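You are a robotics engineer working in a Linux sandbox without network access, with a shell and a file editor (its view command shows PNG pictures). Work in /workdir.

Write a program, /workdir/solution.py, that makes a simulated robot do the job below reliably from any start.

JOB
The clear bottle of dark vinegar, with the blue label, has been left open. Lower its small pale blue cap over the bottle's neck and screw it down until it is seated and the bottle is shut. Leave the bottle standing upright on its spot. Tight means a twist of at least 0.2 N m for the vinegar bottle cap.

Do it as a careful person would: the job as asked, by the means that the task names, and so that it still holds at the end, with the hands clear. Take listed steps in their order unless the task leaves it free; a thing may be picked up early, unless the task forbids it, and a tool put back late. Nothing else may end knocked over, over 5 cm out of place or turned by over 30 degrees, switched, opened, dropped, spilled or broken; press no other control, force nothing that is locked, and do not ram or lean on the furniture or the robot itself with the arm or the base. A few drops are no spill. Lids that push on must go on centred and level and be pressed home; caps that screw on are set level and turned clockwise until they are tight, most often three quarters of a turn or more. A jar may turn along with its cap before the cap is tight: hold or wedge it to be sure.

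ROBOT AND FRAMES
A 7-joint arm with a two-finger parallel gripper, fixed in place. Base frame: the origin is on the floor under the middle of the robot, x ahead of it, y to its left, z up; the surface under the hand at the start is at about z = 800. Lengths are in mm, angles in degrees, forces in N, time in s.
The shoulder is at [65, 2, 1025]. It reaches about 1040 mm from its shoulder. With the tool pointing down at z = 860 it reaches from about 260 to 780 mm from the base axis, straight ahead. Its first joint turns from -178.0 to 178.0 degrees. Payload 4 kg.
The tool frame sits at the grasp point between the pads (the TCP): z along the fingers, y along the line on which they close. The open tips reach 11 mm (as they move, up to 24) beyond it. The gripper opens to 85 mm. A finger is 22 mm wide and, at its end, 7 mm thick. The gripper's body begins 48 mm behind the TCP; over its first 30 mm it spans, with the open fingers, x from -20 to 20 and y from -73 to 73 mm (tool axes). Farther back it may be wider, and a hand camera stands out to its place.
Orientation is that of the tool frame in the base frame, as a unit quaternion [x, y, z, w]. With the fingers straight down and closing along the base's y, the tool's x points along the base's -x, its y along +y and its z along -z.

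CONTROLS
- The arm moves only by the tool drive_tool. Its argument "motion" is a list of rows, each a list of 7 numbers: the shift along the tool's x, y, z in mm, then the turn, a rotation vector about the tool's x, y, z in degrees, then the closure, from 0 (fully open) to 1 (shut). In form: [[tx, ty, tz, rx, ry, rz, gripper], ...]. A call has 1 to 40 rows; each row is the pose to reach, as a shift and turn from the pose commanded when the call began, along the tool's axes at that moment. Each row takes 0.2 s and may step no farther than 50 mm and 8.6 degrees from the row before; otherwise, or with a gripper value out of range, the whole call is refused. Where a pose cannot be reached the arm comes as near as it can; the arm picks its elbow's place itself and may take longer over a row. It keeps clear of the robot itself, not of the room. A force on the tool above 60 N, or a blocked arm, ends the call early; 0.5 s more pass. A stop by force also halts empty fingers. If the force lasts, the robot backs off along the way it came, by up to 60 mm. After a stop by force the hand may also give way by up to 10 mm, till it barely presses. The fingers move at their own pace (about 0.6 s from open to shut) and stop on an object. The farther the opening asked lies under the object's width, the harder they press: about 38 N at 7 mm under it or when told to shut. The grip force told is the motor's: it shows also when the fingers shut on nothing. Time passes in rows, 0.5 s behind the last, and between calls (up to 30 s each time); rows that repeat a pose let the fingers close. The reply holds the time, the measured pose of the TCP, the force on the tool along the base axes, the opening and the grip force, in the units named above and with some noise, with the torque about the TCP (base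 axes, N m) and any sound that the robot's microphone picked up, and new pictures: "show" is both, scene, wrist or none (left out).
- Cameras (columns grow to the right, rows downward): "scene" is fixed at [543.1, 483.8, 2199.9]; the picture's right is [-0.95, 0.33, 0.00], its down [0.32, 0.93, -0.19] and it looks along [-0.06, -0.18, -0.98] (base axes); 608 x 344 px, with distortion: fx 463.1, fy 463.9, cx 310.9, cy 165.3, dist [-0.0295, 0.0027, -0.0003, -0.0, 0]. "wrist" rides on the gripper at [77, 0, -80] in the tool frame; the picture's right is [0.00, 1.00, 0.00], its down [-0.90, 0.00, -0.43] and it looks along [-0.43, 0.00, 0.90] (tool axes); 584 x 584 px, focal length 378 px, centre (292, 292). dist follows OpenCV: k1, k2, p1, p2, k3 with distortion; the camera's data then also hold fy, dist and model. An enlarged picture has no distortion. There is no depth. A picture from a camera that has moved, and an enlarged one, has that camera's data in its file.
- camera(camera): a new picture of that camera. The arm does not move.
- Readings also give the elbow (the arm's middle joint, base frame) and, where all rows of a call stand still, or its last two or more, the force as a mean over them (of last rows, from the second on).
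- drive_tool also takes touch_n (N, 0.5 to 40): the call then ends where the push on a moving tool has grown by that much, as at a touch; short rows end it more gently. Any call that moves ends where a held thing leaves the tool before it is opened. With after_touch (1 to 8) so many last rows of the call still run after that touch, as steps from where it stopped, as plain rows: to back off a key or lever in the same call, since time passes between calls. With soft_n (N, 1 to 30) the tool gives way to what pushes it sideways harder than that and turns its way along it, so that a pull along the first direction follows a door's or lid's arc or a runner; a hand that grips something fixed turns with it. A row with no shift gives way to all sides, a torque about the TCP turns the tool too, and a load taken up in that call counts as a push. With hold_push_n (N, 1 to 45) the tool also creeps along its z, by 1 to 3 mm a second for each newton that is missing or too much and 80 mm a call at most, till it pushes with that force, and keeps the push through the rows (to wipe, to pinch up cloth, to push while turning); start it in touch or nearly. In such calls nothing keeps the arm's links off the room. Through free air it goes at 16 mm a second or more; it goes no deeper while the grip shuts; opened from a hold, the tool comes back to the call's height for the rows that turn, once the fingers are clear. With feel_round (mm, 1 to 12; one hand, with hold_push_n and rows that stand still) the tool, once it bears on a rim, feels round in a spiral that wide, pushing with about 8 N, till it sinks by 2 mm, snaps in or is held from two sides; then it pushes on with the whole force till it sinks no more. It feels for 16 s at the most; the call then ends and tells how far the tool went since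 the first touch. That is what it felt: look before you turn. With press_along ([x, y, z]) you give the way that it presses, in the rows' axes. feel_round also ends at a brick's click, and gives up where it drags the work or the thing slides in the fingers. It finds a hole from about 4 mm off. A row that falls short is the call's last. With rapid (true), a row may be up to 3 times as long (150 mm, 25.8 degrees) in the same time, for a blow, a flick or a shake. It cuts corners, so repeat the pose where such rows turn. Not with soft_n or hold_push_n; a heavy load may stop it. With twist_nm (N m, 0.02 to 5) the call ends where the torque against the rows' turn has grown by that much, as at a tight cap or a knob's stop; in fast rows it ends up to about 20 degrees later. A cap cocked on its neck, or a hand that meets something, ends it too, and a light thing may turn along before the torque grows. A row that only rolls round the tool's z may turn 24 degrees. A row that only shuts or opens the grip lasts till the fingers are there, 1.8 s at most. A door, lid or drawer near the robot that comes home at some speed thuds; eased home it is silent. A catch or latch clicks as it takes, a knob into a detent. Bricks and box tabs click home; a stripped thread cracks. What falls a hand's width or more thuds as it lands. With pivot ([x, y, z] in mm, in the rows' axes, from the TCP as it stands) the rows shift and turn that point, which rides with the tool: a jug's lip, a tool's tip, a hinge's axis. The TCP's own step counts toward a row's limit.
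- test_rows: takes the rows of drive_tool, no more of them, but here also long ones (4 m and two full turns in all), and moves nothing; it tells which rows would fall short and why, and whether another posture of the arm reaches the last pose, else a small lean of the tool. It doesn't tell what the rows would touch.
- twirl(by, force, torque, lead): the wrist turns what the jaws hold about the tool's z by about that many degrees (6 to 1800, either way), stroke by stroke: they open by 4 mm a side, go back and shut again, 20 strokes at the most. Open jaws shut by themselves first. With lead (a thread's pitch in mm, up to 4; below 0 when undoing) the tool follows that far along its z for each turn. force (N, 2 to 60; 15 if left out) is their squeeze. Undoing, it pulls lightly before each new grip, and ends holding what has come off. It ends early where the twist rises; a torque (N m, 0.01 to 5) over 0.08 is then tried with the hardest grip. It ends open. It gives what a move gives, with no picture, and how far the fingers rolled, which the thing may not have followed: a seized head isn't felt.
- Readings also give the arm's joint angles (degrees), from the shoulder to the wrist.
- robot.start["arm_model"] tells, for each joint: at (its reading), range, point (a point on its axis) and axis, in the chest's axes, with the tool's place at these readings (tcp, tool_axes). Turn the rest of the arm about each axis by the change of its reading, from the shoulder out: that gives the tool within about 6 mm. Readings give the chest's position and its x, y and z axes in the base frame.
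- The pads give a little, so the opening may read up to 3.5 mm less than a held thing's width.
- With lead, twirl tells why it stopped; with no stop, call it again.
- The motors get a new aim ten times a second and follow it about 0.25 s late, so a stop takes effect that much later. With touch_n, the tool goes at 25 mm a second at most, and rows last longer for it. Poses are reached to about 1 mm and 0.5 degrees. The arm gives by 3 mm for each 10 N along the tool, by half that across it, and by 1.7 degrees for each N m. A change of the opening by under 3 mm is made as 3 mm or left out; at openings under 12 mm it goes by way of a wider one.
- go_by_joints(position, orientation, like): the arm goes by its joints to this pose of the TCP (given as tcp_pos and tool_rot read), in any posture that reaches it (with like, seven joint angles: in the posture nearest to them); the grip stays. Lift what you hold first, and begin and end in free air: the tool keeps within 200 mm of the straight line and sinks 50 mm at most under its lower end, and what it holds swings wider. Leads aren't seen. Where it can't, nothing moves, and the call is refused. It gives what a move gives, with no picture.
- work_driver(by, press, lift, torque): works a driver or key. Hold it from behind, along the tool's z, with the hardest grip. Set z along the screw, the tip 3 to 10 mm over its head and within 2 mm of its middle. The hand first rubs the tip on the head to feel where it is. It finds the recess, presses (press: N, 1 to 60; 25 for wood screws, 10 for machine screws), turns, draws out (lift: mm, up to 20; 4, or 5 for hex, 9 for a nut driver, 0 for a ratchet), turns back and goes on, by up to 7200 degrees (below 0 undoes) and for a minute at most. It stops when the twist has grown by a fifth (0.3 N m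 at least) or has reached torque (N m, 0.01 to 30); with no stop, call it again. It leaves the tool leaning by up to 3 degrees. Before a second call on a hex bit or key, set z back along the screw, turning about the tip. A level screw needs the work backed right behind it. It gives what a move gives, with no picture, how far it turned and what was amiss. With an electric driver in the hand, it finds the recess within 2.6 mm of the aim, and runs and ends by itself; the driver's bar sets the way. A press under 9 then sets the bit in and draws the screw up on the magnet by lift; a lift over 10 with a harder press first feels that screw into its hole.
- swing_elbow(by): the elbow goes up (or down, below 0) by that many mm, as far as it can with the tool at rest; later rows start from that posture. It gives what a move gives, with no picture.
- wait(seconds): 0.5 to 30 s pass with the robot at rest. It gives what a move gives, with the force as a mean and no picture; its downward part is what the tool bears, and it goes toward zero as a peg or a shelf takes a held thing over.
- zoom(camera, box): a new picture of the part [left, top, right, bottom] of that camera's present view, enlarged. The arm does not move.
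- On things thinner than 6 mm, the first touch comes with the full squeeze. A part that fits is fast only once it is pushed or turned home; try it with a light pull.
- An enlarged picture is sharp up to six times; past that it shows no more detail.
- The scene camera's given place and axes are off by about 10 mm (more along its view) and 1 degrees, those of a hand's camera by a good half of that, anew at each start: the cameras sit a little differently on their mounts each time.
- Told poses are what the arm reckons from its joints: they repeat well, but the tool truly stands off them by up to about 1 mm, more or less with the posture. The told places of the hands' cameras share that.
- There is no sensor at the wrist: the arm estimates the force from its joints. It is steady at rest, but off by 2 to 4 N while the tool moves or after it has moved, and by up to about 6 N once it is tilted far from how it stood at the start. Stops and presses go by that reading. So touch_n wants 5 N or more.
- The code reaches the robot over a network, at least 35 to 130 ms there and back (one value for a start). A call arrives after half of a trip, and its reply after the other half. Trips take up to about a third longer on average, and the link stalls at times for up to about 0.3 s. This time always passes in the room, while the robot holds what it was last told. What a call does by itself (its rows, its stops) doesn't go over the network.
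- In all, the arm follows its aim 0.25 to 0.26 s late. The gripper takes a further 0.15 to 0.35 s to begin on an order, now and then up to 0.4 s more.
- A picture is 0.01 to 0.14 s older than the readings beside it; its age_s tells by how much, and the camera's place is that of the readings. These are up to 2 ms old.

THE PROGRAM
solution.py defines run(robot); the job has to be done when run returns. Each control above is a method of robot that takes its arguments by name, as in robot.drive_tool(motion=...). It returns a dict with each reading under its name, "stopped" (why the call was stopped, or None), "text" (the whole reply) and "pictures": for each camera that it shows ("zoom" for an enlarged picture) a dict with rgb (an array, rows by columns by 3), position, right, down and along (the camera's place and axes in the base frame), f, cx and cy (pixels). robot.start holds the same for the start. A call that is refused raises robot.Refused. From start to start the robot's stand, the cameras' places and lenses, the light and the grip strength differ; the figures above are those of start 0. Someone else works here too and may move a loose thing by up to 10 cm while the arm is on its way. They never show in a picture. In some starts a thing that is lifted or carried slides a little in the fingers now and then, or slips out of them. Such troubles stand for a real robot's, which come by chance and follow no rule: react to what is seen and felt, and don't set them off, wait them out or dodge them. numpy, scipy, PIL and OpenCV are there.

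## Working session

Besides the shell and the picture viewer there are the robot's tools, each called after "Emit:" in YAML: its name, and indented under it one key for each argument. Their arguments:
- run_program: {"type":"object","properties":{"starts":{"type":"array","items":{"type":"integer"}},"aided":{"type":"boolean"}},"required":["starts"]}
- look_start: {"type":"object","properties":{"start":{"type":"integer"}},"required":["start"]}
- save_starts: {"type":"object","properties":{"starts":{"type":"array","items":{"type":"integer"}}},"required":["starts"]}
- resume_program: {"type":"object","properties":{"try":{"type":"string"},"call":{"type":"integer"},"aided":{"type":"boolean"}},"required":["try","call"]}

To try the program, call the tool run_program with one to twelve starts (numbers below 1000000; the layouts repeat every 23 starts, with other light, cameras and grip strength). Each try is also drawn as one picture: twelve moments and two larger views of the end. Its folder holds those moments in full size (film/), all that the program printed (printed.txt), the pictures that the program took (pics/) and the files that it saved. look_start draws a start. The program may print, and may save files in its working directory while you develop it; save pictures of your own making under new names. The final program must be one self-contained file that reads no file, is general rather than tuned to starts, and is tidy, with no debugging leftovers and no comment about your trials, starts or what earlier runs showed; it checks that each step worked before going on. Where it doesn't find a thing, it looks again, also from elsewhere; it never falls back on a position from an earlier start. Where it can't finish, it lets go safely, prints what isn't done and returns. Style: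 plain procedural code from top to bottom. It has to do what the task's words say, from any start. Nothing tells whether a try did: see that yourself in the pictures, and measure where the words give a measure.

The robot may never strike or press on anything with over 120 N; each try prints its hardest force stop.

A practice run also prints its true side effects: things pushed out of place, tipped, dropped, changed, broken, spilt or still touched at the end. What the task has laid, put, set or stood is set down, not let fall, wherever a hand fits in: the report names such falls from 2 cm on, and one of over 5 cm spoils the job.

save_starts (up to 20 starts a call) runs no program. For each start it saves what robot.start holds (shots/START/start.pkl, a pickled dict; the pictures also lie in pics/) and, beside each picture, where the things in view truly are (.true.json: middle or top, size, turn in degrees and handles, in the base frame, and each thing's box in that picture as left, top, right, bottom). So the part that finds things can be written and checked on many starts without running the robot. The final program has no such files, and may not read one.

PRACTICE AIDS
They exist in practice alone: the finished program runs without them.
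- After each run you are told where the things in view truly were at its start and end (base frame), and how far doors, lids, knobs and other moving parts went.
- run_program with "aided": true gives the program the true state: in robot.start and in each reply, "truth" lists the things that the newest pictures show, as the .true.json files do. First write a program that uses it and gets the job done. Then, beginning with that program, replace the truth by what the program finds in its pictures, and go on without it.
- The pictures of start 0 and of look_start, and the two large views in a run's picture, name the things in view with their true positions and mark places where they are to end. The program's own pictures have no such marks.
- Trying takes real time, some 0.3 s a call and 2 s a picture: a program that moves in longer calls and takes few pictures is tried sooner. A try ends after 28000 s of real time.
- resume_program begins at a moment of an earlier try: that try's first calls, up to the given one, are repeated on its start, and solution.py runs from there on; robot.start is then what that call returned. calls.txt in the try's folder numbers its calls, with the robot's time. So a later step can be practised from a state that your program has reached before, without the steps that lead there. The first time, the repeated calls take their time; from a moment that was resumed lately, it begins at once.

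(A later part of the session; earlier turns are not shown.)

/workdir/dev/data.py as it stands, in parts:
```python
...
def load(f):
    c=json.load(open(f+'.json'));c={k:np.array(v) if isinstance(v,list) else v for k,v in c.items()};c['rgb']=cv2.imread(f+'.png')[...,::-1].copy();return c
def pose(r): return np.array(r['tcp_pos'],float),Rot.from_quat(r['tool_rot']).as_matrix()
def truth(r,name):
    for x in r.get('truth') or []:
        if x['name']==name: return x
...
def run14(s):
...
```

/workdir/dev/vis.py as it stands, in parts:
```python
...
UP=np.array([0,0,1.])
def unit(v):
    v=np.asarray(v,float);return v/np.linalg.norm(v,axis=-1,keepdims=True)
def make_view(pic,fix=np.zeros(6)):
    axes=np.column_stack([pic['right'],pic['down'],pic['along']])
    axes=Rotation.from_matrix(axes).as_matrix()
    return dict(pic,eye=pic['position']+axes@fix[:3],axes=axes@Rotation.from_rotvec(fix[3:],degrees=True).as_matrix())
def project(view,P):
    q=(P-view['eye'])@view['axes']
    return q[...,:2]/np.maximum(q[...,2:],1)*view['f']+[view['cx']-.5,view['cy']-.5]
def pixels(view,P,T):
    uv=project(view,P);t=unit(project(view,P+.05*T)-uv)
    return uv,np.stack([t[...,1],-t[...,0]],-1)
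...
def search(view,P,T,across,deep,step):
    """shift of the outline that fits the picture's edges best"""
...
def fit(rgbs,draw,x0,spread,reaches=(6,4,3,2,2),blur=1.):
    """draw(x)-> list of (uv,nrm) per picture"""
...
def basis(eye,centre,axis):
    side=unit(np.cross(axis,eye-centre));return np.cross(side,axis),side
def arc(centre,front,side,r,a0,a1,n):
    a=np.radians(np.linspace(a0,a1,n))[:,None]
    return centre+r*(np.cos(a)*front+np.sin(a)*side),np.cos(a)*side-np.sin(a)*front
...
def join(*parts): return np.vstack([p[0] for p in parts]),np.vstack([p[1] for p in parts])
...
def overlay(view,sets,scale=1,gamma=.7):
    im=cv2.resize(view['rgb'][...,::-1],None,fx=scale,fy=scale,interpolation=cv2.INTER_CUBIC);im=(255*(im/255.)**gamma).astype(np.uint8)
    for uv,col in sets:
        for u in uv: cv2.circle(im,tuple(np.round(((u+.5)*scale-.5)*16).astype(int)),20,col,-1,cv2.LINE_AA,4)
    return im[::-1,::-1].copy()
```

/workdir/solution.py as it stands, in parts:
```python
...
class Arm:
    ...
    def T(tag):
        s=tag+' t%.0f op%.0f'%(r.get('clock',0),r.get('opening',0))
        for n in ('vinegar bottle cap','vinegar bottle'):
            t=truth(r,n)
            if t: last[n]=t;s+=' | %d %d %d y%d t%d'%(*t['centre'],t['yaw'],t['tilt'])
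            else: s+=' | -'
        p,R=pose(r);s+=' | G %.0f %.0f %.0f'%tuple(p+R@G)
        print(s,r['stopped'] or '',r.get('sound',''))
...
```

```bash
cd /workdir; export OMP_NUM_THREADS=1 OPENBLAS_NUM_THREADS=1; cat >> dev/vis.py <<'E'
def line(a,b,n):
    a,b=np.array(a,float),np.array(b,float);return np.linspace(a,b,n),np.tile(unit(b-a),(n,1))
def rim_outline(eye,top):
    front,side=basis(eye,top,UP);return arc(top,front,side,13.5,-180,174,60)
def cap_outline(eye,mid,axis=UP,sh=(18.2,17.8,16.52,26.24,18.2)):
    foot=mid-13.1*axis
    front,side=basis(eye,foot,axis);c=18/((eye-foot)@front);out=[c*front+s*np.sqrt(1-c*c)*side for s in(-1,1)];top=foot+sh[3]*axis
    return join(arc(foot,front,side,sh[4],-72,72,24),arc(top,front,side,sh[2],-70,70,20),arc(top,front,side,sh[2],110,250,20),
      *[line(foot+sh[0]*o+1*axis,foot+sh[1]*o+23*axis,14) for o in out])
def lean(t): return unit(np.r_[np.tan(np.radians(t)),1])
E
cat > dev/t5.py <<'E'
from data import *;from vis import *;import time
ba=pickle.load(open('dev/ba.pkl','rb'))
V=[]
for s in S:
    D=run14(s);C=np.array(truth(D['far']['r'],'vinegar bottle cap')['centre'])*[1,1,0]+[0,0,818+13.1]
    for k in('app120z','app50z','app0z'):
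        v=make_view(D[k],ba[s][:6]);x,q,_=fit([v['rgb']],lambda x:[pixels(v,*cap_outline(v['eye'],x))],C+ba[s][9:12],np.full(3,1.),reaches=(8,4,3));V.append((v,x))
x,q,m=fit([v['rgb'] for v,_ in V],lambda x:[pixels(v,*cap_outline(v['eye'],c,UP,x)) for v,c in V],np.array([18.2,17.8,16.52,26.24,18.2]),np.ones(5),reaches=(4,3,2))
np.set_printoptions(linewidth=200,suppress=True);print(np.round(x,2),q);m=m.reshape(12,3,-1);print(np.round(np.nanmedian(m,0),1))
ims=[]
for s in S:
    D=run14(s);o=''
    for k in('grip','up','ab1','ab1z','ab3','on','onz','open'):
        v=make_view(D[k],ba[s][:6]);p,R=pose(D[k]['r']);X=p+R@[0,0,12]-[0,0,7];t=truth(D[k]['r'],'vinegar bottle cap')
        d,sc=search(v,*cap_outline(v['eye'],X),8,8,.7)
        x,q,_=fit([v['rgb']],lambda x:[pixels(v,*cap_outline(v['eye'],x[:3],lean(x[3:])))],np.r_[X+d,0,0],np.r_[5,5,5,8,8],reaches=np.array([3,2,1.5,1,.8,.6])*max(2,v['f']/200)/1.5,blur=.8)
        e=(x[:3]+.4*lean(x[3:])-t['centre']);o+='|%.2f %4.1f %4.1f %4.1f t%.1f/%d'%(q,*e,np.hypot(*x[3:]),t['tilt']) if k not in('up','onz') else ''
        if s in(4,7) and k in('ab1','ab1z','onz','open'):
            uv=pixels(v,*cap_outline(v['eye'],x[:3],lean(x[3:])))[0];im=overlay(v,[(uv,(0,0,255))],1 if 'z' in k else 2.5)
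            ims.append(cv2.resize(im if 'z' in k else im[250:850,430:1030],(440,440)))
    print(s,o)
cv2.imwrite('dev/v.png',np.vstack([np.hstack(ims[i:i+4]) for i in (0,4)]))
E
python3 dev/t5.py
```

```text
[18.43 17.7  16.51 26.23 18.19] 0.9045893719806763
[[-0.1 -0.1  0.1  0.  -0.   0.   0.2  0.1  0.   0.1  0.  -0.   0.1 -0.  -0.1 -0.  -0.1 -0.1 -0.   0.1  0.   0.2  0.3  0.  -0.3 -0.3 -0.2 -0.2 -0.2 -0.   0.1 -0.1 -0.1 -0.   0.  -0.  -0.  -0.   0.
   0.   0.1  0.1  0.1 -0.1  0.2  0.1  0.1  0.   0.1  0.1  0.1  0.  -0.  -0.   0.1  0.   0.  -0.1 -0.1 -0.  -0.  -0.1 -0.1 -0.1  0.8 -0.3 -0.2 -0.2 -0.4 -0.4 -0.4 -0.3 -0.6 -0.7 -0.5 -0.3  0.   0.2
  -0.4  0.7  0.6  0.7  0.6  0.  -0.7 -1.6  1.3  0.5  0.6  0.3 -0.1 -0.3]
 [-0.1 -0.1  0.1 -0.  -0.   0.1  0.1 -0.   0.1  0.1  0.1 -0.1  0.1 -0.  -0.  -0.  -0.1 -0.1 -0.1  0.1 -0.   0.2  0.3 -0.1 -0.3 -0.3 -0.3 -0.1 -0.   0.  -0.1  0.2  0.   0.1  0.1  0.   0.   0.   0.1
   0.1  0.1  0.1  0.1  0.   0.2  0.   0.   0.   0.1  0.1  0.   0.1  0.1  0.3  0.3  0.2  0.1 -0.   0.  -0.  -0.  -0.1 -0.1 -0.2  0.8 -0.1 -0.1 -0.  -0.1 -0.2 -0.1 -0.1 -0.4 -0.4 -0.3 -0.   0.1  0.5
  -0.5  0.6  0.8 -1.5 -0.7 -0.5 -0.5 -0.5  1.   0.3  0.1 -0.1 -0.3 -0.4]
 [-0.   0.   0.1  0.  -0.1  0.   0.  -0.1  0.   0.1 -0.  -0.  -0.1  0.   0.   0.  -0.1 -0.2 -0.1 -0.1 -0.1  0.1  0.1 -0.2 -0.   0.   0.1  0.2  0.2  0.2 -0.1  0.5  0.2  0.   0.1  0.   0.   0.   0.1
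   0.1  0.2  0.2  0.1 -0.   0.4  0.7  1.8 -0.1 -0.7 -0.7 -1.7  0.3  1.  -1.2 -0.3 -0.5  1.   0.3 -1.4 -1.7 -0.1  0.9  1.4  0.8  0.8 -0.2 -0.2  0.   0.4  0.5  0.5  0.3 -0.1 -0.1  0.1  0.2  0.3  0.4
  -2.1 -0.9 -0.4 -0.2 -0.1 -0.1  0.  -0.  -0.4  0.4  0.  -0.4 -0.7 -0.3]]
0 |0.85 -0.4  0.1 -0.8 t1.2/0|0.89 -0.3  0.1  0.6 t0.8/1|0.70 -0.5  0.0  0.7 t0.8/1|0.84 -0.4  0.4  0.0 t0.9/1|0.86  0.3 -0.6  0.3 t1.2/1|0.88 -0.3 -0.2 -0.1 t1.1/0
1 |0.83 -0.2 -0.4 -0.1 t1.2/0|0.89 -0.5 -0.6  0.2 t0.7/0|0.42 -0.1  1.5 -0.9 t0.8/0|0.88  0.2 -0.1 -0.0 t1.2/1|0.84 -0.5 -0.4 -0.4 t0.9/0|0.92 -0.3 -0.5 -0.4 t0.7/0
3 |0.87 -0.5 -0.2  0.2 t1.2/0|0.88 -0.5  0.3 -0.0 t1.5/1|0.77 -0.5 -0.6  0.7 t0.6/1|0.85 -0.5  0.9  0.3 t1.2/1|0.85 -0.2  0.0  1.1 t0.6/1|0.63  0.3 -10.4 19.5 t0.8/0
4 |0.75  0.1 -0.5  0.1 t1.2/0|0.84  0.5 -0.2 -0.2 t4.7/5|0.64  0.0  2.0 -1.3 t2.5/5|0.63  0.2  4.3 -2.4 t3.2/9|0.61  0.5  1.3  0.3 t0.7/9|0.86  0.1 -0.2 -0.2 t0.9/0
5 |0.85 -0.6 -0.5 -0.0 t1.2/0|0.84  0.4  0.9 -0.6 t0.5/1|0.43  0.4  0.4 -0.2 t0.4/1|0.80  0.0  0.5 -1.0 t0.8/1|0.79  0.4  0.5 -0.9 t1.2/0|0.91  0.6 -0.3 -0.9 t1.2/0
6 |0.86 -0.1  0.2 -0.6 t0.1/0|0.91 -0.3  0.4  0.5 t0.3/0|0.41 -0.3  1.2  0.3 t0.8/0|0.92 -0.7  0.5 -0.1 t0.4/0|0.84 -0.9 -0.3  1.0 t0.7/1|0.54 -1.2 -7.6 18.1 t1.5/0
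7 |0.87  0.1 -0.3 -0.5 t0.8/0|0.86  0.4  0.1  0.4 t0.9/0|0.70  0.4 -0.3  0.6 t0.9/0|0.92 -0.3  1.0 -0.7 t2.0/1|0.78  0.3 -0.7  0.0 t1.0/0|0.52 -3.3  9.2  9.7 t6.2/18
8 |0.84  0.6 -0.1 -0.0 t1.3/0|0.79  0.1  0.2  0.1 t1.2/0|0.45  0.4  2.8 -1.6 t0.7/0|0.85  0.2  0.6 -0.3 t0.7/0|0.85  0.0  0.9 -0.4 t0.6/0|0.95  0.4  0.3 -0.6 t1.0/0
9 |0.88  0.1 -0.8 -0.3 t1.0/0|0.88 -0.4  0.2  0.6 t1.0/0|0.53  0.4  0.6  1.5 t0.3/0|0.85 -0.2  0.1 -0.1 t0.9/1|0.90 -0.3 -0.3 -0.1 t0.9/0|0.96 -0.2  0.2 -0.3 t1.1/0
10 |0.80 -0.4 -1.3 -0.2 t1.3/0|0.80  0.1  0.4 -0.4 t0.3/1|0.74 -0.1 -0.8  0.0 t1.7/1|0.86  0.3 -1.0  0.5 t1.4/1|0.74 -0.4 -0.8  0.3 t2.0/1|0.59 -5.2  8.7 22.2 t6.8/0
11 |0.78 -0.4  0.2 -0.3 t1.3/0|0.84 -0.1  0.4  0.1 t1.2/0|0.47  0.1  2.8 -0.5 t0.8/0|0.80  0.1  0.6 -0.5 t0.7/0|0.83  0.3  0.5 -0.4 t1.3/0|0.89  0.5  0.3 -0.7 t1.0/0
12 |0.85 -0.1  0.1 -0.2 t1.3/0|0.90  0.1  0.8 -1.0 t1.1/0|0.77 -0.5 -0.2 -0.0 t1.4/0|0.88  0.4  0.9 -0.5 t0.8/0|0.88  0.5  1.2 -0.8 t1.3/0|0.86  0.1 -0.6 -0.2 t1.1/0
```

View /workdir/dev/v.png

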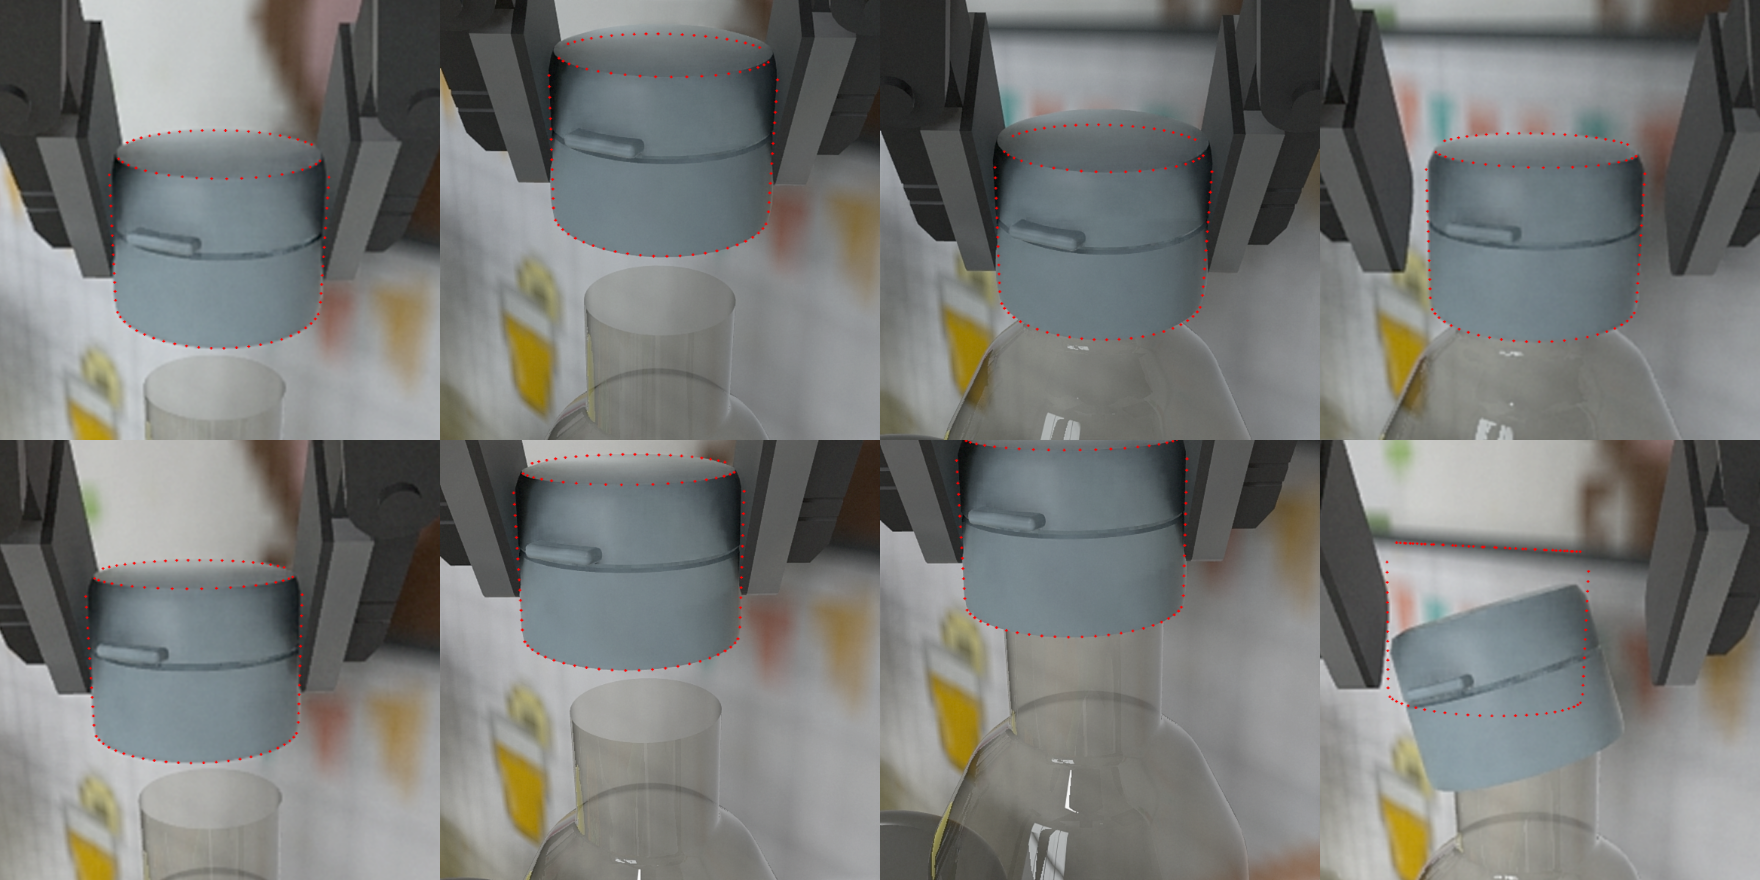

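```bash
cd /workdir; export OMP_NUM_THREADS=1; ls shots/3 shots/3/pics 2>/dev/null; cat > dev/t6.py <<'E'
from data import *;from vis import *
ims=[]
for s in range(40):
    st=pickle.load(open(f'shots/{s}/start.pkl','rb'));c=st['pictures']['scene']
    f=glob.glob(f'shots/{s}/**/*scene.true.json',recursive=True)[0];T=json.load(open(f));T=T['things'] if isinstance(T,dict) else T
    t=[x for x in T if x['name']=='vinegar bottle cap']
    L=np.log(c['rgb'].astype(np.float32)+15);ch=np.dstack([L[...,2]-L[...,0],L[...,1]-(L[...,0]+L[...,2])/2])
    w=np.median(ch.reshape(-1,2),0)
    if not t: print(s,'none');continue
    b=[v for k,v in t[0].items() if 'box' in k][0];u,v=int((b[0]+b[2])/2),int((b[1]+b[3])/2)
    p=project(make_view(c),np.array(t[0]['centre']))
    if s<24:print(s,b,np.round(p-[u,v],1),c['rgb'][v-1:v+2,u-1:u+2].mean((0,1)).round(),'cap',ch[v-1:v+2,u-1:u+2].mean((0,1)).round(2),'med',w.round(2),round(c['f']),c['position'].round())
    if s in(0,1,2,12):ims.append(cv2.resize(c['rgb'][...,::-1],(912,516),interpolation=cv2.INTER_CUBIC))
cv2.imwrite('dev/v.png',np.vstack([np.hstack(ims[:2]),np.hstack(ims[2:])]))
E
python3 dev/t6.py
```

```text
shots/3:
pics
start.pkl

shots/3/pics:
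000_scene.json
000_scene.png
000_scene.true.json
000_wrist.json
000_wrist.png
000_wrist.true.json
0 [298, 122, 311, 135] [-1.8  7.1] [155. 173. 179.] cap [0.13 0.03] med [-0.05  0.02] 463 [ 543.  484. 2200.]
1 none
2 [273, 135, 285, 147] [1.9 1.9] [174. 195. 206.] cap [0.16 0.03] med [-0.02  0.01] 453 [ 569.  485. 2198.]
3 none
4 [302, 133, 313, 147] [-0.5 -4. ] [136. 154. 166.] cap [0.18 0.02] med [-0.02  0.01] 458 [ 478.  525. 2206.]
5 [255, 138, 268, 150] [4. 0.] [184. 201. 205.] cap [0.1  0.03] med [-0.08  0.02] 320 [ 485.  539. 1849.]
6 [327, 222, 339, 236] [-10.7   6.9] [161. 184. 196.] cap [0.18 0.03] med [0.   0.01] 331 [ 416.   84. 1841.]
7 [227, 154, 245, 171] [ 4.9 11.7] [159. 174. 181.] cap [0.12 0.02] med [-0.06  0.  ] 463 [ 526.  358. 1870.]
8 [263, 250, 282, 269] [-0.1  4. ] [164. 187. 201.] cap [0.19 0.03] med [0.01 0.02] 463 [ 556.  127. 1835.]
9 [305, 253, 319, 267] [ 0.2 -8.1] [143. 159. 164.] cap [0.12 0.03] med [-0.06  0.01] 362 [ 461.   11. 1822.]
10 [241, 243, 260, 262] [12.8  0.1] [166. 186. 195.] cap [0.15 0.03] med [-0.06  0.01] 463 [ 582.  157. 1820.]
11 [236, 228, 256, 247] [1.7 1.7] [164. 182. 194.] cap [0.16 0.02] med [-0.06  0.  ] 463 [ 645.  194. 1825.]
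12 [276, 132, 289, 146] [-1.6  3.9] [132. 148. 153.] cap [0.13 0.03] med [-0.06  0.01] 455 [ 522.  493. 2208.]
13 [365, 146, 384, 163] [-5.2 -4.2] [142. 162. 169.] cap [0.16 0.04] med [-0.03  0.02] 463 [ 350.  391. 1864.]
14 none
15 [275, 273, 293, 293] [ 2.7 -2.4] [161. 192. 209.] cap [0.24 0.04] med [0.05 0.02] 463 [ 543.   38. 1808.]
16 [255, 251, 274, 270] [-0.3 -5.7] [135. 154. 167.] cap [0.19 0.02] med [-0.02  0.01] 463 [ 583.  150. 1818.]
17 [281, 130, 294, 145] [6.4 3.9] [183. 199. 207.] cap [0.11 0.02] med [-0.05  0.  ] 377 [ 428.  587. 1844.]
18 [267, 213, 281, 227] [-3.4  7.7] [150. 170. 184.] cap [0.19 0.02] med [-0.03  0.01] 463 [ 710.  127. 2149.]
19 [284, 78, 298, 96] [1.9 1.2] [156. 173. 184.] cap [0.15 0.02] med [-0.02  0.01] 431 [ 524.  521. 1837.]
20 [259, 147, 270, 160] [ 0.4 -4.9] [193. 197. 203.] cap [ 0.05 -0.  ] med [-0.15 -0.02] 323 [ 495.  557. 1851.]
21 [261, 141, 273, 153] [ 2.4 -3.7] [189. 210. 217.] cap [0.13 0.03] med [-0.05  0.01] 332 [ 500.  379. 1864.]
22 [242, 222, 261, 241] [-2.3  5.7] [105. 130. 142.] cap [0.27 0.05] med [0.04 0.04] 463 [ 676.  179. 1838.]
23 none
24 none
39 noneTraceback (most recent call last):
  File "/workdir/dev/t6.py", line 14, in <module>
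    cv2.imwrite('dev/v.png',np.vstack([np.hstack(ims[:2]),np.hstack(ims[2:])]))
                            ~~~~~~~~~^^^^^^^^^^^^^^^^^^^^^^^^^^^^^^^^^^^^^^^^^
    return _nx.concatenate(arrs, 0, dtype=dtype, casting=casting)
           ~~~~~~~~~~~~~~~^^^^^^^^^^^^^^^^^^^^^^^^^^^^^^^^^^^^^^^
ValueError: all the input array dimensions except for the concatenation axis must match exactly, but along dimension 1, the array at index 0 has size 1824 and the array at index 1 has size 912
```

View /workdir/dev/v.png

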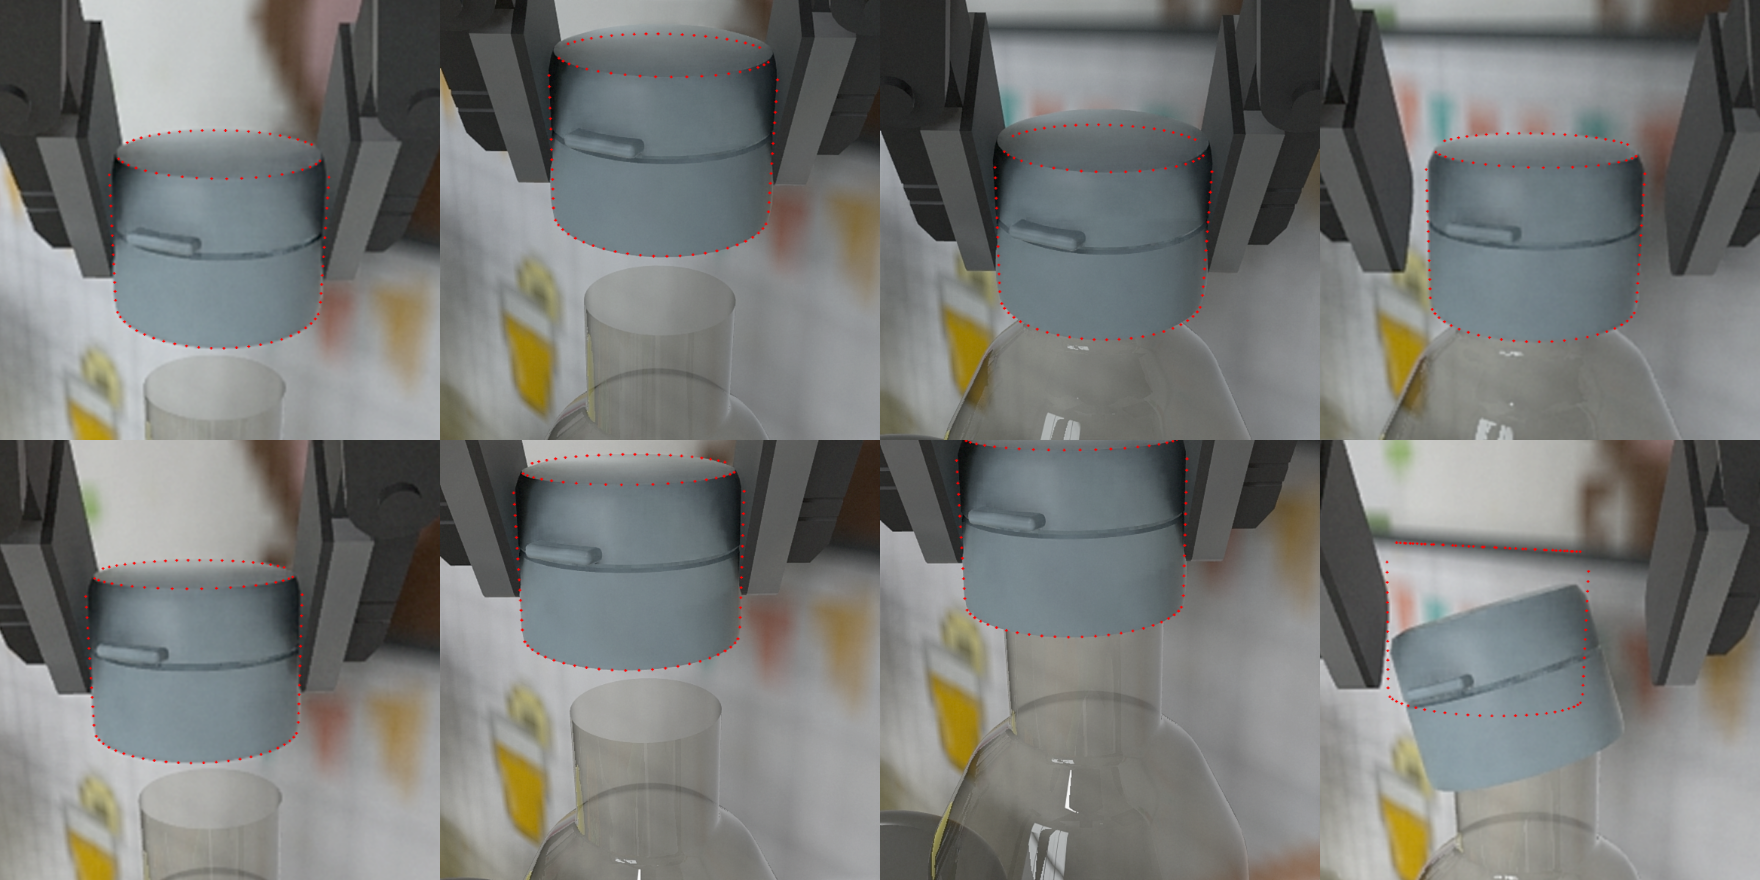

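```bash
cd /workdir; export OMP_NUM_THREADS=1; cat > dev/t7.py <<'E'
from data import *;from vis import *
ba=pickle.load(open('dev/ba.pkl','rb'));rows=[]
for s in(0,12):
    D=run14(s);N=np.array(truth(D['far']['r'],'vinegar bottle')['centre'])*[1,1,0]+[0,0,800]+ba[s][6:9];ims=[]
    for k in('far','mid','open'):
        v=make_view(D[k],ba[s][:6]);f,sd=basis(v['eye'],N,UP)
        z=np.arange(210,-10,-.5)[:,None,None];y=np.arange(-50,50,.5)[None,:,None]
        a=np.radians(np.arange(125,325,1.))[None,:,None]
        for P in (N+z*UP+y*sd,N+z*UP+31*(np.cos(a)*[1,0,0]+np.sin(a)*[0,1,0])):
            uv=project(v,P).astype(np.float32);im=cv2.remap(v['rgb'][...,::-1].copy(),uv[...,0],uv[...,1],cv2.INTER_CUBIC);im=(255*(im/255.)**.7).astype(np.uint8)
            for zz in range(0,201,20):cv2.line(im,(0,(210-zz)*2),(8,(210-zz)*2),(0,0,255),1);cv2.putText(im,str(zz),(9,(210-zz)*2+4),0,.3,(0,0,255))
            ims.append(im)
    rows.append(np.hstack(ims))
cv2.imwrite('dev/v.png',cv2.resize(np.vstack(rows),None,fx=1.4,fy=1.4,interpolation=cv2.INTER_CUBIC))
E
python3 dev/t7.py
```

```text
(no output)
```

View /workdir/dev/v.png

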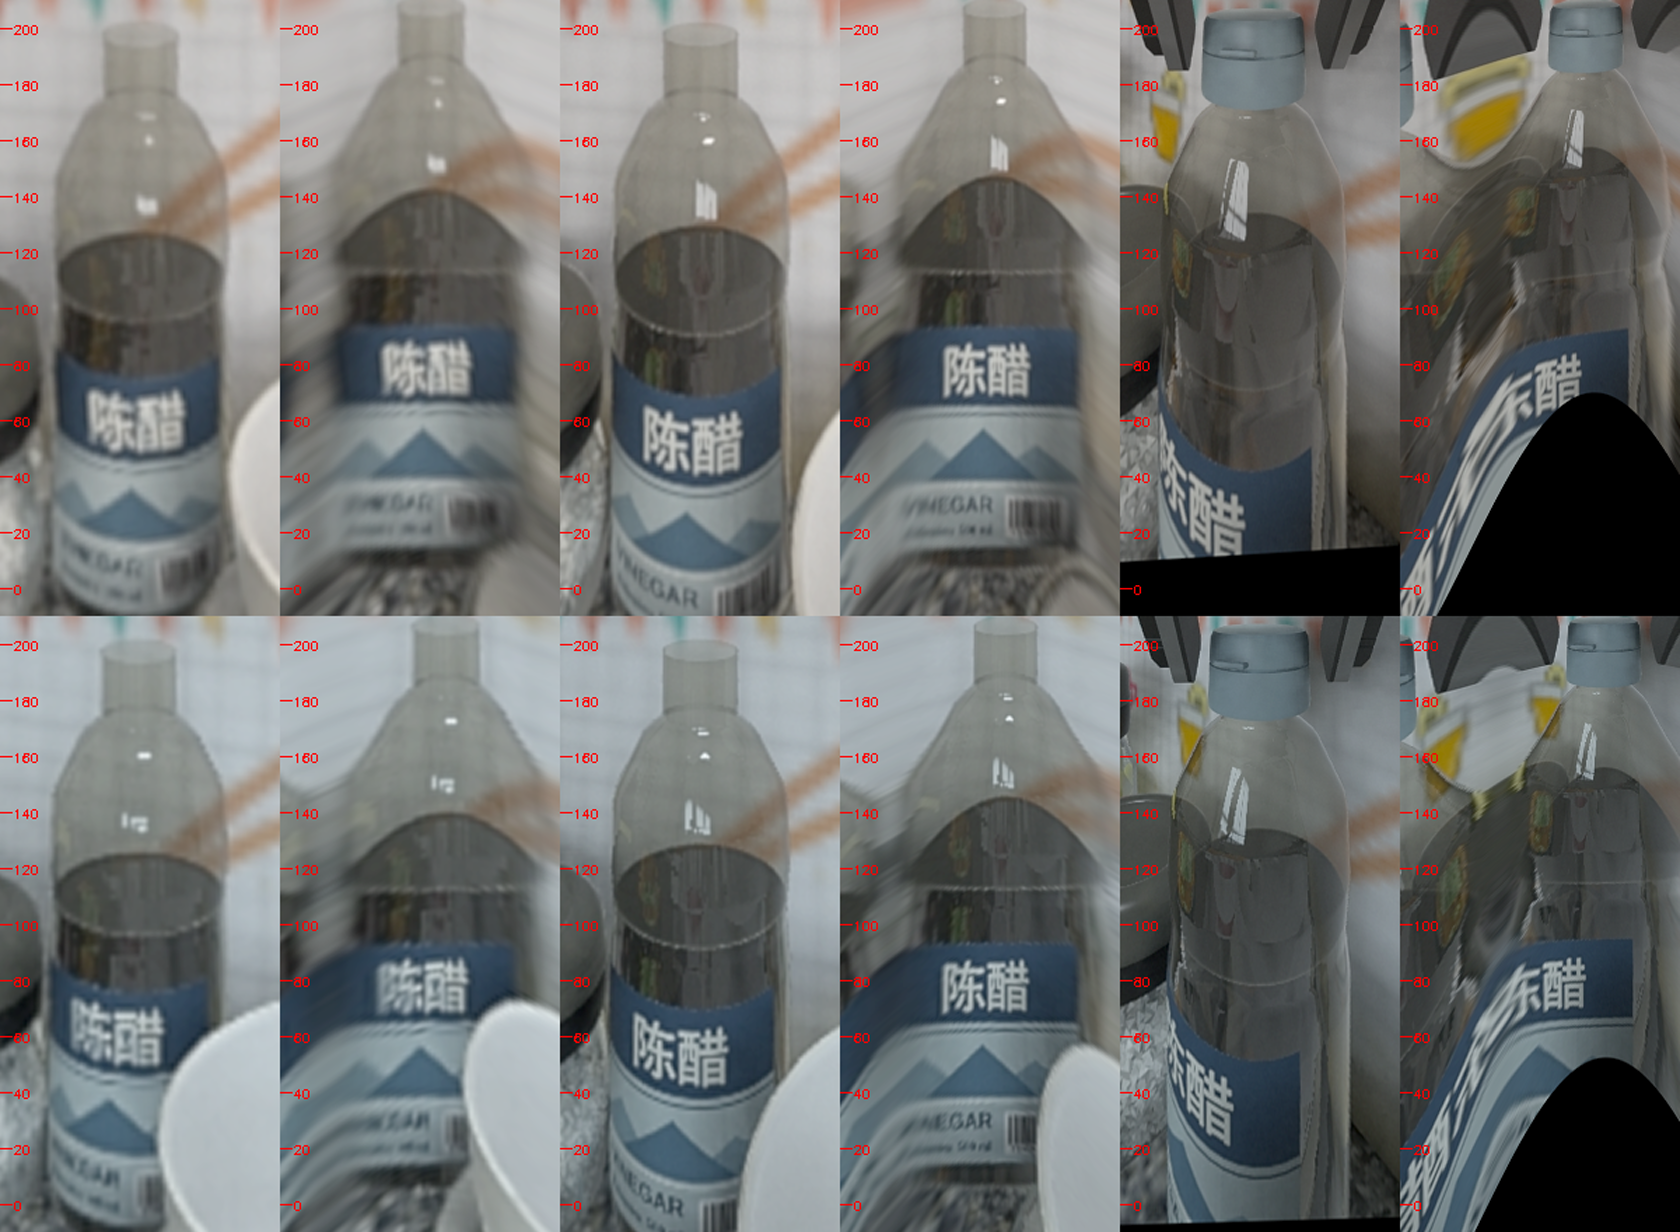

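```bash
cd /workdir; export OMP_NUM_THREADS=1; cat dev/kin.py; python3 - <<'E'
import sys;sys.path.insert(0,'dev')
from data import *
for s in S:
    D=run14(s);print(s,[(D[k]['r']['gripper_force'],D[k]['r']['opening']) for k in('grip','ab1','on')],D['ab1']['r']['joint angles'],D['app0']['r']['joint angles'])
E
for r in 011 013; do echo == $r; sed -n '/^def run/,$p' runs/${r}_start2/solution.py; cut -c1-170 runs/${r}_start2/printed.txt | tail -22; done
```

```text
import pickle,numpy as np,sys
sys.path.insert(0,'dev')
from lib import *
from scipy.optimize import least_squares
d=pickle.load(open('shots/2/start.pkl','rb'));M=d['arm_model'];ch=np.array(d['chest position'])
def fk(q):
    R=np.eye(3);t=np.zeros(3);pts=[]
    for i in range(7):
        a=np.array(M['axis'][i]);a/=np.linalg.norm(a);p=np.array(M['point'][i])
        pts.append(R@p+t+ch)
        Ri=Rot.from_rotvec(a*np.radians(q[i]-M['at'][i])).as_matrix()
        t=t+R@(p-Ri@p);R=R@Ri
    return R@np.array(M['tcp'])+t+ch,R@np.array(M['tool_axes']).T,pts
def ik(p,R,q0,w=.01):
    def f(q):
        a,b,_=fk(q);return np.r_[a-p,3*Rot.from_matrix(b@R.T).as_rotvec(degrees=True),w*(q-q0)]
    s=least_squares(f,q0);return s.x,np.linalg.norm(s.fun[:6])
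if __name__=='__main__':
    for s in range(0,40,3):
        e=pickle.load(open(f'shots/{s}/start.pkl','rb'));print(s,e['joint angles'],e['tool_rot'])
    for B in ([628,549,992],[558,619,992]):
      for tilt in (35,40,45):
        print(B,tilt)
        q=np.array([45,40,0,65,0,40,-180.])
        for az in range(45,101,10):
            R=frame(az,tilt);q,e=ik(np.array(B)-12*R[:,2],R,q);print(' ',az,np.round(q),round(e,1),np.round(fk(q)[2][3]))
0 [(38.2, 35.5), (38.2, 35.2), (37.5, 35.5)] [27.6, 52.8, -15.2, 38.8, -19.6, 63.5, -125.2] [-27.8, 40.0, -26.0, 115.2, -38.8, 39.5, -50.4]
1 [(20.4, 34.9), (20.6, 34.9), (20.5, 34.9)] [34.6, 54.3, -17.1, 35.4, -16.9, 65.4, -126.6] [-20.7, 39.5, -31.3, 120.3, -36.0, 36.1, -50.8]
3 [(35.5, 35.5), (36.3, 35.5), (35.4, 35.5)] [29.4, 52.4, -8.8, 38.6, -25.5, 64.6, -123.4] [-22.3, 38.6, -17.7, 115.1, -44.9, 43.4, -45.0]
4 [(37.9, 34.9), (36.3, 34.9), (35.7, 34.9)] [34.5, 53.9, -17.3, 36.5, -16.9, 64.4, -126.3] [-20.8, 39.7, -31.3, 120.0, -35.6, 36.4, -50.5]
5 [(25.8, 34.7), (26.3, 34.7), (25.6, 34.7)] [32.3, 52.1, -10.4, 39.5, -24.5, 63.5, -123.5] [-18.7, 37.6, -20.0, 118.3, -44.1, 41.2, -44.0]
6 [(29.4, 35.7), (29.5, 35.7), (29.2, 35.7)] [29.3, 52.3, -8.9, 38.5, -25.5, 64.6, -123.2] [-22.6, 38.7, -18.1, 115.4, -45.2, 42.9, -44.8]
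7 [(20.8, 34.7), (21.3, 34.7), (20.5, 34.7)] [34.2, 53.7, -17.6, 37.3, -17.3, 64.0, -126.3] [-21.1, 39.6, -31.6, 120.1, -35.6, 36.2, -50.9]
8 [(33.0, 34.7), (33.2, 34.7), (32.4, 34.7)] [32.1, 52.4, -11.7, 38.9, -22.8, 64.1, -124.2] [-19.7, 37.6, -21.4, 118.3, -43.1, 40.5, -45.2]
9 [(36.8, 35.5), (37.4, 34.9), (36.8, 34.9)] [27.7, 52.4, -13.9, 39.4, -21.2, 63.3, -124.4] [-27.6, 39.7, -25.7, 115.2, -38.9, 39.2, -50.9]
10 [(30.0, 34.8), (29.8, 34.8), (29.8, 34.8)] [34.4, 53.8, -17.5, 36.6, -17.0, 64.4, -126.4] [-20.9, 39.6, -31.4, 120.1, -35.9, 36.2, -50.9]
11 [(44.6, 34.7), (44.9, 34.7), (44.4, 34.7)] [30.5, 53.2, -17.3, 38.1, -17.5, 63.8, -126.0] [-24.7, 39.6, -28.8, 118.0, -37.0, 37.8, -50.7]
12 [(28.6, 34.8), (28.9, 34.8), (29.1, 34.8)] [34.3, 53.8, -17.3, 36.8, -17.5, 64.3, -126.3] [-20.7, 39.6, -31.2, 119.9, -35.6, 36.7, -50.8]
== 011
def run(robot):
    robot=Log(robot);r=robot.start
    c=np.array(truth(r,'vinegar bottle cap')['centre'])
    ms=[]
    for az in (62,68,74,80,84):
        r=goto(robot,r,c+[0,0,6],az,.47);ms.append(foot(r)[0])
    m0=np.mean(ms,0);print(np.round(ms,2))
    r=robot.drive_tool(motion=[[0,0,0,0,0,0,1]]);st(r,'grip ')
    def step(r,Ft,by):
        m,F=foot(r);m=m-m0
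        p,R=pose(r)
        d=np.r_[np.clip(-m[:2]*2.5,-1.5,1.5),np.clip((F[2]-Ft)*.9,-6,6)]
        az=np.degrees(np.arctan2(R[1,2],R[0,2]))
        w=.7*Rot.from_matrix(frame(az,TILT)@R.T).as_rotvec(degrees=True)+[0,0,by]
        return shift(robot,r,d,1,w=w,hold=2)
    for i in range(8): r=step(r,23,0);st(r,'press') if i>4 else 0
    for i in range(12): r=step(r,23,-2);st(r,'turn ')
    for i in range(5): r=step(r,0,0)
    r=robot.drive_tool(motion=[[0,0,0,0,0,0,.47]]);st(r,'open ')
    robot.save()
[[-0.16  0.2   0.04]
 [ 0.26  0.03 -0.16]
 [-0.08 -0.04 -0.03]
 [ 0.22 -0.15 -0.07]
 [-0.01  0.15  0.01]]
grip  G 593.3 587.0 995.6 az 84.0/40.3/0.1 F -1.2 -0.6 0.2 T 0.01 -0.03 -0.07 e 71 35  | c 593 587 990 y23 t0 | b 593 587 899 y-59 t0 rel 82.0 
press G 593.0 587.0 995.4 az 83.1/40.2/-0.3 F -1.3 -1.2 22.5 T 0.33 0.25 0.09 e 0 21  | c 593 587 990 y22 t0 | b 593 587 899 y-60 t0 rel 82.0 
press G 593.1 586.9 995.4 az 83.3/40.2/-0.1 F -0.6 1.8 22.6 T 0.15 0.06 -0.04 e 1 -7  | c 593 587 990 y22 t0 | b 593 587 899 y-60 t0 rel 82.0 
press G 593.1 586.9 995.4 az 82.7/40.1/-0.5 F -0.4 2.1 23.7 T -0.01 0.05 0.18 e 1 -15  | c 593 587 990 y21 t0 | b 593 587 899 y-60 t0 rel 81.0 
turn  G 593.3 587.4 995.5 az 80.8/39.8/-0.5 F -1.6 0.2 23.3 T -0.05 -0.19 0.15 e 18 -3  | c 594 587 990 y19 t0 | b 593 587 899 y-61 t0 rel 80.0 
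turn  G 593.7 587.5 995.5 az 78.0/39.7/-0.4 F -0.7 1.5 23.3 T -0.27 -0.40 0.02 e 19 -20  | c 594 587 990 y16 t0 | b 594 587 899 y-63 t0 rel 79.0 
turn  G 594.2 587.8 995.8 az 76.0/39.7/-0.2 F 1.5 0.5 22.6 T -0.30 -0.34 0.18 e 1 -15  | c 594 587 990 y13 t0 | b 594 588 899 y-64 t0 rel 77.0 
turn  G 594.2 588.1 995.8 az 73.6/39.8/-0.2 F 1.4 -0.9 21.6 T -0.01 -0.25 0.16 e 0 6  | c 594 588 990 y11 t0 | b 594 588 899 y-65 t0 rel 76.0 
turn  G 594.5 588.2 995.7 az 72.1/39.9/0.0 F 0.5 -0.6 22.4 T -0.22 -0.36 0.10 e 10 -3  | c 594 588 990 y9 t0 | b 594 588 899 y-67 t0 rel 76.0 
turn  G 594.2 588.4 995.6 az 70.1/40.1/0.0 F 0.2 -1.2 24.1 T -0.29 -0.32 0.09 e 10 -2  | c 594 588 990 y7 t0 | b 594 588 899 y-69 t0 rel 76.0 
turn  G 594.0 588.8 995.5 az 67.6/40.0/-0.0 F 1.2 -1.8 23.6 T -0.20 -0.30 0.17 e 2 5  | c 594 589 990 y5 t0 | b 594 589 899 y-71 t0 rel 76.0 
turn  G 594.0 588.7 995.5 az 65.6/39.9/-0.2 F 1.7 -2.6 22.1 T -0.05 -0.16 0.26 e -6 17  | c 594 588 990 y3 t0 | b 594 588 899 y-73 t0 rel 76.0 
turn  G 594.6 588.2 995.5 az 63.5/40.0/0.0 F 1.2 0.2 22.9 T -0.36 -0.41 0.01 e 6 -15  | c 595 588 990 y0 t0 | b 594 588 899 y-75 t0 rel 75.0 
turn  G 594.9 588.0 995.5 az 61.2/39.9/-0.2 F 3.2 -1.1 23.3 T -0.37 -0.27 0.04 e -13 -5  | c 595 588 990 y-2 t0 | b 595 588 899 y-77 t0 rel 75.0 
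turn  G 594.8 588.6 995.5 az 59.5/39.9/-0.0 F 0.2 -1.5 22.9 T -0.38 -0.39 -0.06 e 13 -3  | c 595 588 990 y-4 t0 | b 595 588 899 y-79 t0 rel 75.0 
turn  G 594.6 588.9 995.3 az 57.6/40.0/-0.0 F 1.6 -1.2 22.9 T -0.38 -0.29 -0.02 e 0 -5  | c 595 589 990 y-6 t0 | b 595 589 899 y-81 t0 rel 75.0 
open  G 590.2 590.6 993.7 az 59.1/39.4/1.3 F -0.7 -1.7 1.0 T 0.15 0.07 -0.14 e 15 106  | c 592 589 990 y-6 t0 | b 592 589 899 y-82 t0 rel 76.0 
== 013
def run(robot):
    robot=Log(robot);r=robot.start
    c=np.array(truth(r,'vinegar bottle cap')['centre'])+[0,0,7]
    r=goto(robot,r,c,57,.47);r=goto(robot,r,c,57,.47)
    A=Arm(robot);A.r=r;A.sync()
    for N in (12,24,24,24,24,24):
        c=np.array(truth(r,'vinegar bottle cap')['centre'])+[0,0,7]
        base=[]
        robot.tag='free'
        for a in range(57,86,4):
            r=A.drive([(c,frame(a,TILT))]*2,.47);base.append(foot(r)[0])
        m0=np.mean(base,0)
        r=A.drive([(A.g,A.R)],1)
        g=A.g;lat=np.zeros(2);robot.tag='press'
        r=A.drive([loaded(g,85,n*N) for n in (.25,.5,.75,1,1,1)],1)
        for i in range(3):
            lat=lat+np.clip(-(foot(r)[0]-m0)[:2]*2,-1.5,1.5)
            r=A.drive([loaded(g,85,N,lat)]*2,1)
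        out=[];robot.tag='spin%d'%N
        for a in range(83,56,-2):
            lat=lat+np.clip(-(foot(r)[0]-m0)[:2]*1.5,-1,1)
            r=A.drive([loaded(g,a,N,lat)]*2,1);m,F=foot(r);out.append([*(m-m0),F[2],rel(r)])
        out=np.array(out)[3:]
        print(N,'base',m0.round(2),np.std(base,0).round(2),'spin',out.mean(0).round(2),out.std(0).round(2),'rel',out[-1,-1],'lat',lat.round(1))
        r=A.drive([loaded(g,57,n*N,lat*n) for n in (.75,.5,.25,0,0)],1)
        r=A.drive([(A.g,A.R)],.47)
    st(r)
    robot.save()
12 base [ 0.1   0.13 -0.07] [0.14 0.22 0.08] spin [-1.100e-01 -7.000e-02 -1.000e-02  1.071e+01  8.136e+01] [0.21 0.16 0.05 0.64 0.48] rel 81.0 lat [-0.2  2.9]
24 base [ 0.09 -0.08 -0.22] [0.18 0.11 0.08] spin [-0.1   0.19  0.24 23.05 75.82] [0.24 0.2  0.07 0.37 1.03] rel 75.0 lat [-0.4 -2.9]
24 base [ 0.02 -0.14 -0.17] [0.11 0.11 0.03] spin [2.000e-02 1.400e-01 1.200e-01 2.318e+01 7.482e+01] [0.23 0.22 0.07 0.68 0.39] rel 75.0 lat [-1.4 -1.7]
24 base [ 0.24 -0.13 -0.2 ] [0.27 0.18 0.08] spin [-8.000e-02  4.000e-02  2.300e-01  2.281e+01  7.482e+01] [0.21 0.22 0.06 0.56 0.39] rel 75.0 lat [ 1.3 -0.6]
24 base [ 0.17 -0.01 -0.17] [0.13 0.16 0.08] spin [-4.000e-02 -7.000e-02  1.900e-01  2.273e+01  7.473e+01] [0.19 0.23 0.06 0.71 0.45] rel 75.0 lat [-0.9  3.3]
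24 base [ 0.28 -0.07 -0.21] [0.16 0.12 0.07] spin [-9.000e-02  7.000e-02  2.800e-01  2.327e+01  7.409e+01] [0.21 0.15 0.08 0.56 0.29] rel 74.0 lat [ 0.7 -0.6]
 G 596.7 586.6 997.0 az 56.5/39.9/-0.3 F -1.9 -0.5 -0.7 T 0.06 -0.20 -0.23 e 135 37  | c 597 584 990 y-140 t0 | b 597 584 899 y146 t0 rel 74.0 
```

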